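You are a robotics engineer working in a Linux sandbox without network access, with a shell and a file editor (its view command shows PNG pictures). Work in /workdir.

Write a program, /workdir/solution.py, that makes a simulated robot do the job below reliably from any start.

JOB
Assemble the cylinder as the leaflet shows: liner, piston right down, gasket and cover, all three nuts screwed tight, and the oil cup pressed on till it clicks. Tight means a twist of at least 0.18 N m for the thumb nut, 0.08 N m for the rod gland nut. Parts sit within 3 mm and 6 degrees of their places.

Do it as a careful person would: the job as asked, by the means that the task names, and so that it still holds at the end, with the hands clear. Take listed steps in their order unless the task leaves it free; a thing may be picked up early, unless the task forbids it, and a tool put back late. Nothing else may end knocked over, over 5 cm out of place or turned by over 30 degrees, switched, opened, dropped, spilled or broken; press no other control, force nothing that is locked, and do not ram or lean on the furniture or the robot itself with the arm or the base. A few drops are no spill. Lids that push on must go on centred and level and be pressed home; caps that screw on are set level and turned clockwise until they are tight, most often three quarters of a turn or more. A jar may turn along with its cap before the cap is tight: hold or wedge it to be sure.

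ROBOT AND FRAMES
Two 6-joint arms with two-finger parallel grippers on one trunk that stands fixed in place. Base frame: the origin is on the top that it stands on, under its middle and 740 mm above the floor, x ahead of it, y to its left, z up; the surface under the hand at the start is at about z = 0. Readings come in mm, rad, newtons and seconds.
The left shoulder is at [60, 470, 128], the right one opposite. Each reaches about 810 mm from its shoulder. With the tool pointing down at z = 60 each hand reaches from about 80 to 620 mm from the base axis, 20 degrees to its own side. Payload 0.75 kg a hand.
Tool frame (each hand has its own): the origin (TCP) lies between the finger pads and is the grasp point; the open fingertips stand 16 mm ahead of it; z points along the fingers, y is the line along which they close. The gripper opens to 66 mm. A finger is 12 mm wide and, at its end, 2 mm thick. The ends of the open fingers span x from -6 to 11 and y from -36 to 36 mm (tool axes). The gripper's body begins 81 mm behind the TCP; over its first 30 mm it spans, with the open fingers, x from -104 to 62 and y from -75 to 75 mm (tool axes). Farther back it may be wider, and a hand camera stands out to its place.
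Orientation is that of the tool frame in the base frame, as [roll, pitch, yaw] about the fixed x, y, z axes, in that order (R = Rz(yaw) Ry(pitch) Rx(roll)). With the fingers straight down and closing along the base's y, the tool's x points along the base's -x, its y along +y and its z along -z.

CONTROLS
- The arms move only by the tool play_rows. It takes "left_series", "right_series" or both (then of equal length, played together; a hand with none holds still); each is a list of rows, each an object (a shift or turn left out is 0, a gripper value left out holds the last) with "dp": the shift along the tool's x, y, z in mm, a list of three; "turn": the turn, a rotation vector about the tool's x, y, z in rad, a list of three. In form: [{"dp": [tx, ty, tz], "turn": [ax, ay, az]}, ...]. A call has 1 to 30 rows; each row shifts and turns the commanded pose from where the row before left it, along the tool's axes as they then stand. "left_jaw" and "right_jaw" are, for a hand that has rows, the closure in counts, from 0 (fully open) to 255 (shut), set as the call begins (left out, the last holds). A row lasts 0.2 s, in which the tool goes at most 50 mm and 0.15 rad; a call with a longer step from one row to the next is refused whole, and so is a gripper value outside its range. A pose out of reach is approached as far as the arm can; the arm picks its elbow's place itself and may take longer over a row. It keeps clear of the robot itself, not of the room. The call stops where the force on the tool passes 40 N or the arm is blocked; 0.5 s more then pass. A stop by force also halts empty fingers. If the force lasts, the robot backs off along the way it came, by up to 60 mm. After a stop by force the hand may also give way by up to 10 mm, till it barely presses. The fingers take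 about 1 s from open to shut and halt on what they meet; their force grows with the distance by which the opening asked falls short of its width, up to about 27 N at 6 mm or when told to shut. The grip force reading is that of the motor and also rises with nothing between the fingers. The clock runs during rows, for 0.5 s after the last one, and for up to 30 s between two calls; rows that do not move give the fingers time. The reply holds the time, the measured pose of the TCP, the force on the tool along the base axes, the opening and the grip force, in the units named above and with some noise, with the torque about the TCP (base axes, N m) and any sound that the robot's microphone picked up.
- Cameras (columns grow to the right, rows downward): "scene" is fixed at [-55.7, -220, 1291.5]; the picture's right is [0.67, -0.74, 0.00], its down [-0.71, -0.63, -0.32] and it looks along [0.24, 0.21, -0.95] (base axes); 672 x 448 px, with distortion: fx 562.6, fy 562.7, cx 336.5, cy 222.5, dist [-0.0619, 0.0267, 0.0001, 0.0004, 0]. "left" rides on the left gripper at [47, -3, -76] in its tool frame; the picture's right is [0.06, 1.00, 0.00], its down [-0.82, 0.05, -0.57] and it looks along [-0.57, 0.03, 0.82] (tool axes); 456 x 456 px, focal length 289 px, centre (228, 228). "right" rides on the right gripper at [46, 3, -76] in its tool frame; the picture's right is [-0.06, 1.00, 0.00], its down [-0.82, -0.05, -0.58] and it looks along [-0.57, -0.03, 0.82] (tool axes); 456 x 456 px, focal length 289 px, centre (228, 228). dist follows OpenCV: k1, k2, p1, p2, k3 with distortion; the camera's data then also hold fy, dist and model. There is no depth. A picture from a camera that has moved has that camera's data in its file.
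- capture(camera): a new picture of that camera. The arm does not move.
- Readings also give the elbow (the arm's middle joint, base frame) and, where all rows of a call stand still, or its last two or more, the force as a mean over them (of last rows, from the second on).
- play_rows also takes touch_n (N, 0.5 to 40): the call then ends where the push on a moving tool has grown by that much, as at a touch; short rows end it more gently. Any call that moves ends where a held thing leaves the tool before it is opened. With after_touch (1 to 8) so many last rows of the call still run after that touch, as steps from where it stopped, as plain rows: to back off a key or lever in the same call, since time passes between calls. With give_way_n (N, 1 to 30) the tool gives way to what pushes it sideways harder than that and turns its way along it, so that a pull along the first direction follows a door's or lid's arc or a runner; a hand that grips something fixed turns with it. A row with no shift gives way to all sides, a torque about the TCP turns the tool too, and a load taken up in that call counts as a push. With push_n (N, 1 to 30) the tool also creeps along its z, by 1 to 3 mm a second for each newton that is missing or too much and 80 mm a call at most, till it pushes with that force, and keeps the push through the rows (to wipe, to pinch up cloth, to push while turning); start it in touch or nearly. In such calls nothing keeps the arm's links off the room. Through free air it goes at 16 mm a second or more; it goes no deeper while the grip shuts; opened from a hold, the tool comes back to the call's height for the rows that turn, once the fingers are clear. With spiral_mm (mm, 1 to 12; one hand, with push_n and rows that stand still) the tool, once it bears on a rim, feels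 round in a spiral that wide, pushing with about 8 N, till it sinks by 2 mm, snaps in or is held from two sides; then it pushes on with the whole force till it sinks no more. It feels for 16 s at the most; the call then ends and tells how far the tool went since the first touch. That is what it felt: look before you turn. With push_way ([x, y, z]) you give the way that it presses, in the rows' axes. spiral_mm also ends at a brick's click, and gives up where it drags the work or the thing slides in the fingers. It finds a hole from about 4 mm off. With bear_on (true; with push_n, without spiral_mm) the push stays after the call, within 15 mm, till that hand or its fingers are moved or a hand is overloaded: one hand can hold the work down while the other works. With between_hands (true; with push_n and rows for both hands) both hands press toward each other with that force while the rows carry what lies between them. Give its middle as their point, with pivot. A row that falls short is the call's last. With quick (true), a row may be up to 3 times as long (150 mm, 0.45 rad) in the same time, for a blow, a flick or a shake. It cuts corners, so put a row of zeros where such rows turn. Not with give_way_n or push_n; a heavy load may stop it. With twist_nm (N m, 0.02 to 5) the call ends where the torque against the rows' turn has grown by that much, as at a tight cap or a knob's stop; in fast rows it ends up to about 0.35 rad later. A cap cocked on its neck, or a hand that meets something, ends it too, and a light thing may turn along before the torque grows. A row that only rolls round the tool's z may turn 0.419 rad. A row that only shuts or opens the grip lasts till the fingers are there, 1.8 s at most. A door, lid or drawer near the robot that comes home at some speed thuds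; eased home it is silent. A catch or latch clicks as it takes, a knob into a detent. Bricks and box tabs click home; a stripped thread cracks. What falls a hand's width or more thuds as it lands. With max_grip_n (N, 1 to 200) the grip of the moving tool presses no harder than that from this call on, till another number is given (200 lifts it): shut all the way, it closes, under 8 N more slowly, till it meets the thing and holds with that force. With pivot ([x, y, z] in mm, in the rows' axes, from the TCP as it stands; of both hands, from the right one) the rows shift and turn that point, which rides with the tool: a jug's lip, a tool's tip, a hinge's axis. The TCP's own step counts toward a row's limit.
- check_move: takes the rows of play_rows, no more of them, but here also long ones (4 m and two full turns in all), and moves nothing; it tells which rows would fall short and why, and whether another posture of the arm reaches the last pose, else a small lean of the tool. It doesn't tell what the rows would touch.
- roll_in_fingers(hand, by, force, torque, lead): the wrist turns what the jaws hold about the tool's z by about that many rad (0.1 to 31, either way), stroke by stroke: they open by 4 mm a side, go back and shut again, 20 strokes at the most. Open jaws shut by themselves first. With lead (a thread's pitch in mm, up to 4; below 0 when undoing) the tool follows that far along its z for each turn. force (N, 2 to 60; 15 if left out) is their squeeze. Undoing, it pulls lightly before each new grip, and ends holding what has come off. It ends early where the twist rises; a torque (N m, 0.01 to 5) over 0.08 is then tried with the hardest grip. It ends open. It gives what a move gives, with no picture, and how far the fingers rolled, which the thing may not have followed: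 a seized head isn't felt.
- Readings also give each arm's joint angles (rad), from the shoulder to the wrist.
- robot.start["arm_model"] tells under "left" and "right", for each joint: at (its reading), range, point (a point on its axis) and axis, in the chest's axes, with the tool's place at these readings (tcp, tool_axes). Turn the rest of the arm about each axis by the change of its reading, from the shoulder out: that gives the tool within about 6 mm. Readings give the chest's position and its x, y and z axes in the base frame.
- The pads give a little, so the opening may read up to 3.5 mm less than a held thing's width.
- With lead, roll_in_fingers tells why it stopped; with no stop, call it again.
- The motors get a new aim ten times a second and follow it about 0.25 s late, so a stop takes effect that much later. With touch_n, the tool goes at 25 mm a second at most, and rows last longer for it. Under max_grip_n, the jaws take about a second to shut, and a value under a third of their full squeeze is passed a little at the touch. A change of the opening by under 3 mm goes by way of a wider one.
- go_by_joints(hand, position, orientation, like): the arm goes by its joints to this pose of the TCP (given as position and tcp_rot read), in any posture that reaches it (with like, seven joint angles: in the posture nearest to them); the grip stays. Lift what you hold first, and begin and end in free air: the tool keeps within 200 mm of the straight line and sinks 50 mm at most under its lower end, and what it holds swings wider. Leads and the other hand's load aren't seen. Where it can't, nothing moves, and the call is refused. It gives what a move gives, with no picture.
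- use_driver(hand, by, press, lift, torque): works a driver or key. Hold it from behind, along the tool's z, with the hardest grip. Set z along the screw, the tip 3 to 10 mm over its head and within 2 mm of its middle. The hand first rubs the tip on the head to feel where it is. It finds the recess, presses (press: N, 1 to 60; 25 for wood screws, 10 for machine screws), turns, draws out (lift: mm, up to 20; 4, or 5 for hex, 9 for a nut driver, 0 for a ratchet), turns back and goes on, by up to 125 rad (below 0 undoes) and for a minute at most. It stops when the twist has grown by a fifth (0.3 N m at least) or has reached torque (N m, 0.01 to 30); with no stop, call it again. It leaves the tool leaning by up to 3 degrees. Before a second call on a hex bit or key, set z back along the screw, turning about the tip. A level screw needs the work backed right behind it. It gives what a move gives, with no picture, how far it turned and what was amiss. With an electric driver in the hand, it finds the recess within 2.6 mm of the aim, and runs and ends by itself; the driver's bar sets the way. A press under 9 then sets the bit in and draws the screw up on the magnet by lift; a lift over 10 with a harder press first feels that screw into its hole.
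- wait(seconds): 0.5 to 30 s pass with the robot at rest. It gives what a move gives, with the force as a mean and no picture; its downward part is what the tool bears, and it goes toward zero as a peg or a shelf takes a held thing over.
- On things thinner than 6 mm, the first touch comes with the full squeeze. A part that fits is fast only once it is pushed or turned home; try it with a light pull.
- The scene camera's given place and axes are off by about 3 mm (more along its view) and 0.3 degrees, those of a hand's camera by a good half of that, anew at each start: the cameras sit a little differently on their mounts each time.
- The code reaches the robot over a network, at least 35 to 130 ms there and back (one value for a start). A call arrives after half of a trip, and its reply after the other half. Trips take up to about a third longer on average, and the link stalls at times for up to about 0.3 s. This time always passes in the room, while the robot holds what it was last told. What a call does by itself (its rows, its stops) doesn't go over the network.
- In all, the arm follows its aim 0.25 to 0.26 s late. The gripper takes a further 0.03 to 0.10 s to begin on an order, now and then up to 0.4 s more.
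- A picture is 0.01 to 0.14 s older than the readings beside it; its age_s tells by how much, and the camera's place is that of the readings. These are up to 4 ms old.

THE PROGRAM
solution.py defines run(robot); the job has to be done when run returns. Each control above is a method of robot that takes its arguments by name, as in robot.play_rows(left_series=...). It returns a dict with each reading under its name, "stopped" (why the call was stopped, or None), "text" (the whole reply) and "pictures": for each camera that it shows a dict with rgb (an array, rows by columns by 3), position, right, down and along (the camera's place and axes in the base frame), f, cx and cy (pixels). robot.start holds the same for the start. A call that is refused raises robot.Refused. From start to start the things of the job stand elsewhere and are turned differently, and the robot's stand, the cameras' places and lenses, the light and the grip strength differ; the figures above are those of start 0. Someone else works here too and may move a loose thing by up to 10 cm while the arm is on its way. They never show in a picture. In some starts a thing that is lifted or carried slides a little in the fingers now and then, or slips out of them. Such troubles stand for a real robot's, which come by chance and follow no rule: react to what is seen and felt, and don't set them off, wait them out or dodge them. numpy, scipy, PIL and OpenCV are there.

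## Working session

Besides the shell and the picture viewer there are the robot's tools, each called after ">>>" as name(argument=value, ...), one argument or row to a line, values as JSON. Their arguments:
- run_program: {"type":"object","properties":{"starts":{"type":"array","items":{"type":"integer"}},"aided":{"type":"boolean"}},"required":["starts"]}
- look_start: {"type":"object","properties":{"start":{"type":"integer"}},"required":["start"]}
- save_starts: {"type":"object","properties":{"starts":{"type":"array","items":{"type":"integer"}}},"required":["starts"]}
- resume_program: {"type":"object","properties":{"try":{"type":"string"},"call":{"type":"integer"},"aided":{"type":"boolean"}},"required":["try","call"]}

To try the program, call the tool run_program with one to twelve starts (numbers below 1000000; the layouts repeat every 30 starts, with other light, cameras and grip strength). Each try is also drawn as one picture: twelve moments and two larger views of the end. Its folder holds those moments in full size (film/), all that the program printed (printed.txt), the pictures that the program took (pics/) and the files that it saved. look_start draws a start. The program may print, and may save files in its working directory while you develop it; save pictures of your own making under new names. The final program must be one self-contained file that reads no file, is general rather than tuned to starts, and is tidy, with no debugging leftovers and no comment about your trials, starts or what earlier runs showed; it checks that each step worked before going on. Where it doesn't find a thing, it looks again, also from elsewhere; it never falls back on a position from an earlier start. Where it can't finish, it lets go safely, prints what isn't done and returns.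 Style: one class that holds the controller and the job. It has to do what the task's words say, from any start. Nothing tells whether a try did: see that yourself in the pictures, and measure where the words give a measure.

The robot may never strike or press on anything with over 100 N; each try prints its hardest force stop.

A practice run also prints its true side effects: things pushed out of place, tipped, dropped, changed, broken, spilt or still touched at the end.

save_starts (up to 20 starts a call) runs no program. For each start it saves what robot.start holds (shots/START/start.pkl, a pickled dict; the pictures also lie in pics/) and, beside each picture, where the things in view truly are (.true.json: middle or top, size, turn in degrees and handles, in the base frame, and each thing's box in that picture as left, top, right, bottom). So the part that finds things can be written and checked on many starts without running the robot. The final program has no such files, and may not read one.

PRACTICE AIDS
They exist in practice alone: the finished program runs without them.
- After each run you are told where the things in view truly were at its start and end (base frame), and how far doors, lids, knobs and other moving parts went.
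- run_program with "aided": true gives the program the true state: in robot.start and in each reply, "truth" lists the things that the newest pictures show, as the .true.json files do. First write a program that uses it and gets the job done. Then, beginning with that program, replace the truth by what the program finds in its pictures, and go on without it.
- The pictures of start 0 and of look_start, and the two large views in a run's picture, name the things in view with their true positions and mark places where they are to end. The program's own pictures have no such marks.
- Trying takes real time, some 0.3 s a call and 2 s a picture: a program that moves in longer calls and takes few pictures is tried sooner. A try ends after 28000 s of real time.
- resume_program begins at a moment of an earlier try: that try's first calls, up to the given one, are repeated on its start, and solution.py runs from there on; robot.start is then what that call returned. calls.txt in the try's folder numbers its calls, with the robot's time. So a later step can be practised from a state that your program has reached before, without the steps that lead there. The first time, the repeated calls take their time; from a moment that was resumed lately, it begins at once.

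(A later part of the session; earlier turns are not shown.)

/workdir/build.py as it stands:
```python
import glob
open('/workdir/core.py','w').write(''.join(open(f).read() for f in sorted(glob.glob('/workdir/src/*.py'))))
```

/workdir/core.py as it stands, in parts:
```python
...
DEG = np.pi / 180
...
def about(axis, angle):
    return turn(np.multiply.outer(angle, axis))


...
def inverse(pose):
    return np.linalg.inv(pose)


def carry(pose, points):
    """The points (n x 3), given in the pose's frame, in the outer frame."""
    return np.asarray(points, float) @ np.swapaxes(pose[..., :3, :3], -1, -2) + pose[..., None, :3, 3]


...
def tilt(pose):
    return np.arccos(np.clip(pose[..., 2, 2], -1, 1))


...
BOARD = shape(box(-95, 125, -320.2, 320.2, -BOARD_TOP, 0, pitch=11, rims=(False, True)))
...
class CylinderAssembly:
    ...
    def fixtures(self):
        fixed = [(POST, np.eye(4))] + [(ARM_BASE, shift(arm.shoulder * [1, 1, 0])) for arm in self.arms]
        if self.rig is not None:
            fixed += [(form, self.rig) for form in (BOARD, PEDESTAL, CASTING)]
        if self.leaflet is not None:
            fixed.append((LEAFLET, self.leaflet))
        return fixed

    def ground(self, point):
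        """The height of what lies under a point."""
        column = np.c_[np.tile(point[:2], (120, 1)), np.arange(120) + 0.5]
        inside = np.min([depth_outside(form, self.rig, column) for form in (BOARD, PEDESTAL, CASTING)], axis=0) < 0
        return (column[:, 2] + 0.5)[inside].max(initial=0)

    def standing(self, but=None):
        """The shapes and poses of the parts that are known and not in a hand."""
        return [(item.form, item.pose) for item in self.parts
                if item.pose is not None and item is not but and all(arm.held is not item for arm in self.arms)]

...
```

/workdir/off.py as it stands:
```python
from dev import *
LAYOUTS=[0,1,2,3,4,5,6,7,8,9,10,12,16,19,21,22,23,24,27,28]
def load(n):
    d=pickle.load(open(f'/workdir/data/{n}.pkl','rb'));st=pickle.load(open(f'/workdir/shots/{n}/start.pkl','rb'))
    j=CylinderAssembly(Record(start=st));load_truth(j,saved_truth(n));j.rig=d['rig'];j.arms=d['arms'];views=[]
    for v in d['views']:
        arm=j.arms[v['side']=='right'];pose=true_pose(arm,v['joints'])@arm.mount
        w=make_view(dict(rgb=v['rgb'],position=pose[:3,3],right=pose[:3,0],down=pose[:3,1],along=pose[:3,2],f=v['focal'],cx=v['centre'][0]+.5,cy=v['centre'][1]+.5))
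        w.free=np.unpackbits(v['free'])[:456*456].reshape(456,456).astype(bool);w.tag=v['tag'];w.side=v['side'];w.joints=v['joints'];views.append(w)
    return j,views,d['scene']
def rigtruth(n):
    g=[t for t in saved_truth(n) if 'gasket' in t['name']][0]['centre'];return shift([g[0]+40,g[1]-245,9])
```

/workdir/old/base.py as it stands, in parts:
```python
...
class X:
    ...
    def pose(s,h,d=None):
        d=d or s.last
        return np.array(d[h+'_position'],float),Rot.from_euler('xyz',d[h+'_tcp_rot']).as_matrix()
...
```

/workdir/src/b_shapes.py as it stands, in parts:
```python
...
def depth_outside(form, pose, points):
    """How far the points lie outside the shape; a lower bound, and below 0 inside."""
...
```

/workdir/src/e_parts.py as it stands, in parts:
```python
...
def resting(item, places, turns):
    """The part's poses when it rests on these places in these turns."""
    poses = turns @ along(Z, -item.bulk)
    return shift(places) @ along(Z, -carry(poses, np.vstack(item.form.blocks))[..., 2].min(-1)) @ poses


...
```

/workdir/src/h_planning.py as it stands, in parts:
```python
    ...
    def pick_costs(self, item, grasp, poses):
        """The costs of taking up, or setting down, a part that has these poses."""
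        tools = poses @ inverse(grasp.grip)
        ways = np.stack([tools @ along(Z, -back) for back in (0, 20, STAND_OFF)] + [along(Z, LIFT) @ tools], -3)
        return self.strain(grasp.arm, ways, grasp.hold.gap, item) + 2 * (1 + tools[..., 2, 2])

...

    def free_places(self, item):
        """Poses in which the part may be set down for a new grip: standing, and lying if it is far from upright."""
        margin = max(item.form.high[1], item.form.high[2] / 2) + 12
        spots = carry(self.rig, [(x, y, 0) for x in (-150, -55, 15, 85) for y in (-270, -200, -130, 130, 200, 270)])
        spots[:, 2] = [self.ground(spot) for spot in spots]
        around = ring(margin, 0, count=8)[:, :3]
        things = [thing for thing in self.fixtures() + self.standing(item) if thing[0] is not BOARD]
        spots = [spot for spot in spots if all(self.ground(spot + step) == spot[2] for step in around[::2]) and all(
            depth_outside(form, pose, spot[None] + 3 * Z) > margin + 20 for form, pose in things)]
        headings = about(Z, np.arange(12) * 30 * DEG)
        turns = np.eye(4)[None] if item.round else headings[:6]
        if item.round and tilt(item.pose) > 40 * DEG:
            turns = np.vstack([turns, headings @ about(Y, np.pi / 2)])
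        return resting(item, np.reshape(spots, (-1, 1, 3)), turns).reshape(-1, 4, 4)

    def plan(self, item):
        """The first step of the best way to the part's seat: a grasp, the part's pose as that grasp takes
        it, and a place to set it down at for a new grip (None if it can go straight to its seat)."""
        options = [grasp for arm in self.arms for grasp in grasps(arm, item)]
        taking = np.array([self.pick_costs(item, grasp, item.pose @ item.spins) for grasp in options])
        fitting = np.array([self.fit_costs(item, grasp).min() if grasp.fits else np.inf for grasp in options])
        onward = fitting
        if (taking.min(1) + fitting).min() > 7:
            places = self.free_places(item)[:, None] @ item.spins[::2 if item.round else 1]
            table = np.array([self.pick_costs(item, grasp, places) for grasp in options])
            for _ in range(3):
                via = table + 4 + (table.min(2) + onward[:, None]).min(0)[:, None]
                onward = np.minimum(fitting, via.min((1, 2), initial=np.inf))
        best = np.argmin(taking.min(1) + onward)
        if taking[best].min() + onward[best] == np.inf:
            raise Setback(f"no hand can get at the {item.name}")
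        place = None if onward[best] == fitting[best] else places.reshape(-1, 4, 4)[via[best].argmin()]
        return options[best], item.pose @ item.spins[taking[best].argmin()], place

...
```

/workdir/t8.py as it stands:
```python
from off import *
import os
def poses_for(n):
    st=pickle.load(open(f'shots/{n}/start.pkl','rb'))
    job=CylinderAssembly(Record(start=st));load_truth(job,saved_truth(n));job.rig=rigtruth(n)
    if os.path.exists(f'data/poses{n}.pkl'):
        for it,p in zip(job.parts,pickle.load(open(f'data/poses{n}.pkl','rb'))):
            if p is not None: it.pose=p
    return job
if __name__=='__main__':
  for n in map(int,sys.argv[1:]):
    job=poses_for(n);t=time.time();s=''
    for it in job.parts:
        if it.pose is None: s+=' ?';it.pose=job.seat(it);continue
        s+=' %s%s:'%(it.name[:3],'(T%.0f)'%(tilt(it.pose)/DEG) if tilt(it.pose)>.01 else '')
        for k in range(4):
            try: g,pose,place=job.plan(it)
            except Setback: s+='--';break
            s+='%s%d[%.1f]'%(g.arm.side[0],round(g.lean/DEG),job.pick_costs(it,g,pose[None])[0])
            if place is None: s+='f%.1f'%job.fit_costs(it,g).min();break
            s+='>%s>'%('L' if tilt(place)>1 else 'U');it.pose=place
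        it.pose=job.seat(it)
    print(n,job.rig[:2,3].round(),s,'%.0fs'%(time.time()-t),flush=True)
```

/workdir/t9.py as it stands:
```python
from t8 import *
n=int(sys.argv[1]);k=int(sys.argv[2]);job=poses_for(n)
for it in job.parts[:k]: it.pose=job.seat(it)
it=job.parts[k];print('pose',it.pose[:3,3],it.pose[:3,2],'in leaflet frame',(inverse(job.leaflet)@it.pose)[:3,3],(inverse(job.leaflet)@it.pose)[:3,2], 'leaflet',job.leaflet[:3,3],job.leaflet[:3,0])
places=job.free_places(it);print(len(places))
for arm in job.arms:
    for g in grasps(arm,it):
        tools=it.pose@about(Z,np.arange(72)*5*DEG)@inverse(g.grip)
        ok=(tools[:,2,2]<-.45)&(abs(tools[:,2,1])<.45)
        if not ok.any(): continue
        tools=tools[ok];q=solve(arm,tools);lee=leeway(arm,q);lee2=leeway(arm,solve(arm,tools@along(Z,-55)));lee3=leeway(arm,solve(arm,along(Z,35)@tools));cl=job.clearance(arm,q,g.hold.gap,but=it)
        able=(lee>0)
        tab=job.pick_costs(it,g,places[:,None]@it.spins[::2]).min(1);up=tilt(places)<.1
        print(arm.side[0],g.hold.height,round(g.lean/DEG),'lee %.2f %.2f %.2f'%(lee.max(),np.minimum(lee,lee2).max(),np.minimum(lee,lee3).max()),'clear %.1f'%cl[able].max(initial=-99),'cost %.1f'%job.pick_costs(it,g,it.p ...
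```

```bash
cd /workdir; python3 - <<'EOF'
p='/workdir/src/h_planning.py';s=open(p).read()
a=s.index("    def free_places");b=s.index("    def plan(")
s=s[:a]+'''    def free_places(self, item):
        """Poses in which the part may be let go for a new grip, and for each the index of the one it comes to
        rest in. A part that is far from upright may also be laid down, or let fall over."""
        spots = carry(self.rig, [(x, y, 0) for x in (-150, -55, 15, 85) for y in (-270, -200, -130, 130, 200, 270)])
        spots[:, 2] = [self.ground(spot) for spot in spots]
        spots = spots[np.argsort(np.linalg.norm(spots - item.pose[:3, 3], axis=1))]
        radius = item.form.high[1] + 12
        things = [thing for thing in self.fixtures() + self.standing(item) if thing[0] is not BOARD]
        spots = [spot for spot in spots if all(self.ground(spot + radius * way) == spot[2] for way in (X, Y, -X, -Y))
                 and all(depth_outside(form, pose, spot[None] + 3 * Z) > radius + 20 for form, pose in things)]
        headings = about(Z, np.arange(12) * 30 * DEG)
        turns = np.eye(4)[None] if item.round else headings
        ends = np.arange(len(turns))
        if tilt(item.pose) > 40 * DEG:
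            spots = spots[:7]
            tilts = (90, 120) if item.round else (40,)
            ends = np.r_[ends, np.tile(np.arange(12) + item.round, len(tilts))]
            turns = np.vstack([turns, *(headings @ about(Y, angle * DEG) for angle in tilts)])
        places = resting(item, np.reshape(spots, (-1, 1, 3)), turns).reshape(-1, 4, 4)
        return places, np.add.outer(np.arange(len(spots)) * len(turns), ends).ravel()

'''+s[b:]
s=s.replace('''            places = self.free_places(item)[:, None] @ item.spins[::2 if item.round else 1]
            table = np.array([self.pick_costs(item, grasp, places) for grasp in options])
            for _ in range(3):
                via = table + 4 + (table.min(2) + onward[:, None]).min(0)[:, None]
''','''            places, ends = self.free_places(item)
            places = places[:, None] @ item.spins[::2 if item.round else 1]
            table = np.array([self.pick_costs(item, grasp, places) for grasp in options])
            toll = 4 + 3 * (ends != np.arange(len(ends)))
            for _ in range(3):
                via = table + (toll + (table.min(2) + onward[:, None]).min(0)[ends])[:, None]
''')
open(p,'w').write(s)
p='t9.py';s=open(p).read();s=s.replace("job.free_places(it);","job.free_places(it)[0];");open(p,'w').write(s)
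p='t8.py';s=open(p).read();s=s.replace("'L' if tilt(place)>1 else 'U');it.pose=place","'%.0f@%d,%d'%(tilt(place)/DEG,*(inverse(job.rig)@place)[:2,3]));it.pose=place\n            if tilt(place)>1.8: P,E=job.free_places(it);k=np.linalg.norm(P[:,:3,2:]-place[:3,2:],axis=(1,2)).argmin();it.pose=P[E[k]]");open(p,'w').write(s)
EOF
python3 build.py; export OMP_NUM_THREADS=1; (python3 t9.py 21 1 > /tmp/a.txt 2>&1 & python3 t8.py 10 24 22 28 > /tmp/b.txt 2>&1; wait); cat /tmp/a.txt /tmp/b.txt
```

```text
pose [374.34  91.03  12.37] [0.86 0.   0.51] in leaflet frame [-54.16  71.03  12.37] [0.86 0.   0.51] leaflet [428.5  20.    0. ] [1. 0. 0.]
175
l 88 -105 lee 0.59 0.59 0.59 clear -1.4 cost inf up inf ly 0.2
l 88 -90 lee 0.59 0.59 0.59 clear -1.8 cost inf up inf ly 0.2
l 88 -75 lee 0.61 0.61 0.61 clear -1.6 cost inf up inf ly 0.6
l 88 -60 lee 0.47 0.47 0.47 clear -3.4 cost inf up 1.2 ly 1.1
l 88 -45 lee 0.30 0.22 0.29 clear -30.0 cost inf up 0.8 ly 1.7
l 88 -30 lee -0.00 -0.27 -0.27 clear -99.0 cost inf up 0.4 ly 2.4
l 88 -15 lee -0.27 -0.27 -0.27 clear -99.0 cost inf up 0.1 ly 99.0
l 88 0 lee -0.28 -0.33 -0.32 clear -99.0 cost inf up 0.0 ly 99.0
l 88 15 lee -0.27 -0.27 -0.27 clear -99.0 cost inf up 0.1 ly 99.0
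l 88 30 lee -0.15 -0.27 -0.27 clear -99.0 cost inf up 0.6 ly 99.0
l 88 45 lee 0.37 0.37 0.37 clear -58.0 cost inf up 0.8 ly 0.9
l 88 60 lee 0.57 0.57 0.57 clear -32.8 cost inf up 1.9 ly 0.6
l 88 75 lee 0.60 0.60 0.60 clear -1.7 cost inf up inf ly 0.4
l 88 90 lee 0.59 0.59 0.59 clear -1.9 cost inf up inf ly 0.3
l 88 105 lee 0.59 0.59 0.59 clear -1.4 cost inf up inf ly 0.2
l 45 -105 lee 0.60 0.60 0.60 clear 10.7 cost 2.0 up inf ly 0.2
l 45 -90 lee 0.63 0.63 0.63 clear 19.0 cost 1.5 up inf ly 0.2
l 45 -75 lee 0.62 0.62 0.62 clear 22.2 cost 0.8 up inf ly 0.5
l 45 -60 lee 0.55 0.55 0.55 clear 19.6 cost 0.9 up 1.4 ly 0.9
l 45 -45 lee 0.39 0.39 0.39 clear -8.0 cost inf up 0.7 ly 1.7
l 45 -30 lee 0.21 0.08 0.21 clear -34.3 cost inf up 0.3 ly 2.6
l 45 -15 lee -0.27 -0.27 -0.27 clear -99.0 cost inf up 0.1 ly 99.0
l 45 0 lee -0.27 -0.30 -0.28 clear -99.0 cost inf up 0.0 ly 99.0
l 45 15 lee -0.27 -0.27 -0.27 clear -99.0 cost inf up 0.1 ly 99.0
l 45 30 lee 0.23 0.08 0.23 clear -80.1 cost inf up 0.7 ly 99.0
l 45 45 lee 0.47 0.47 0.47 clear -46.8 cost inf up 1.1 ly 1.0
l 45 60 lee 0.63 0.63 0.63 clear -9.9 cost inf up 2.0 ly 0.6
l 45 75 lee 0.61 0.61 0.61 clear 21.5 cost 0.3 up inf ly 0.3
l 45 90 lee 0.63 0.63 0.63 clear 21.7 cost 0.7 up inf ly 0.2
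l 45 105 lee 0.60 0.60 0.60 clear 22.1 cost 1.4 up inf ly 0.1
r 88 -105 lee 0.28 0.28 0.28 clear -3.4 cost inf up inf ly 0.6
r 88 -90 lee 0.30 0.29 0.30 clear -4.9 cost inf up inf ly 0.6
r 88 -75 lee 0.20 0.20 0.12 clear -6.6 cost inf up inf ly 0.8
r 88 -60 lee -0.27 -0.27 -0.27 clear -99.0 cost inf up 1.3 ly 1.2
r 88 -45 lee -0.27 -0.27 -0.27 clear -99.0 cost inf up 0.9 ly 2.2
r 88 -30 lee -0.27 -0.27 -0.27 clear -99.0 cost inf up 0.5 ly 2.7
r 88 -15 lee -0.27 -0.27 -0.27 clear -99.0 cost inf up 0.2 ly 99.0
r 88 0 lee -0.27 -0.27 -0.27 clear -99.0 cost inf up 0.0 ly 99.0
r 88 15 lee -0.27 -0.27 -0.27 clear -99.0 cost inf up 0.1 ly 99.0
r 88 30 lee -0.27 -0.27 -0.27 clear -99.0 cost inf up 0.3 ly 99.0
r 88 45 lee -0.27 -0.27 -0.27 clear -99.0 cost inf up 0.8 ly 1.5
r 88 60 lee -0.27 -0.27 -0.27 clear -99.0 cost inf up 1.7 ly 1.3
r 88 75 lee 0.17 0.17 0.05 clear -9.1 cost inf up inf ly 0.4
r 88 90 lee 0.31 0.30 0.31 clear -5.0 cost inf up inf ly 0.3
r 88 105 lee 0.28 0.28 0.28 clear -3.4 cost inf up inf ly 0.2
r 45 -105 lee 0.32 0.32 0.32 clear -10.4 cost inf up inf ly 0.3
r 45 -90 lee 0.34 0.34 0.34 clear 0.9 cost inf up inf ly 0.3
r 45 -75 lee 0.31 0.31 0.31 clear 19.0 cost 1.4 up inf ly 0.4
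r 45 -60 lee -0.03 -0.03 -0.27 clear -99.0 cost inf up 2.3 ly 0.8
r 45 -45 lee -0.27 -0.27 -0.27 clear -99.0 cost inf up 0.9 ly 1.5
r 45 -30 lee -0.27 -0.27 -0.27 clear -99.0 cost inf up 0.5 ly 2.5
r 45 -15 lee -0.27 -0.27 -0.27 clear -99.0 cost inf up 0.1 ly 99.0
r 45 0 lee -0.27 -0.27 -0.27 clear -99.0 cost inf up 0.0 ly 99.0
r 45 15 lee -0.27 -0.27 -0.27 clear -99.0 cost inf up 0.2 ly 99.0
r 45 30 lee -0.27 -0.27 -0.27 clear -99.0 cost inf up 0.4 ly 99.0
r 45 45 lee -0.27 -0.27 -0.27 clear -99.0 cost inf up 1.1 ly 1.2
r 45 60 lee -0.18 -0.18 -0.27 clear -99.0 cost inf up 2.0 ly 0.7
r 45 75 lee 0.29 0.29 0.29 clear 17.9 cost 0.7 up inf ly 0.4
r 45 90 lee 0.35 0.35 0.35 clear 20.2 cost 1.0 up inf ly 0.2
r 45 105 lee 0.32 0.32 0.32 clear 15.8 cost 2.1 up inf ly 0.1
10 [185.  20.]  lin:l0[0.0]f1.4 pis:l0[0.0]f0.1 gas:l0[0.6]f2.2 cov(T7):l0[0.3]f0.7 thu:r0[0.1]f1.5 thu:r0[0.2]f1.0 gla(T24):r-15[1.5]>0@85,-200>r0[1.1]f1.9 oil(T149):r-165[1.6]>120@26,-276>r45[2.2]>0@15,-130>r0[0.1]f1.7 61s
24 [185.  70.]  lin:l0[0.0]f1.4 pis:l0[0.0]f0.1 gas:l0[1.2]f2.2 cov:l0[0.6]f0.6 thu:l0[0.3]f0.7 thu:r0[0.1]f0.9 gla(T24):r-15[1.5]>0@-55,-130>l0[1.2]f1.9 oil(T149):r-165[1.7]>120@3,-263>r45[2.2]>0@15,-130>l0[0.2]f1.6 57s
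22 [235. -30.]  lin:l0[0.0]f1.8 pis(T54):l-60[0.8]>0@15,130>l15[0.1]f0.6 gas:l0[0.4]f2.5 cov:l0[0.3]f1.3 thu:r0[0.1]f0.9 thu(T12):r0[0.4]f1.3 gla:r0[1.1]f2.2 oil:r0[0.1]f1.6 35s
28 [235.  70.]  lin:l0[0.0]f1.4 pis(T62):l-60[0.9]>0@-55,130>l0[0.0]f0.1 gas:l0[0.8]f2.2 cov(T12):l0[0.6]f0.7 thu:l0[0.2]f0.7 thu(T6):r0[0.1]f1.1 gla:r0[1.1]>0@-150,-130>l0[1.2]f1.9 oil:r-15[0.1]f2.3 42s
```

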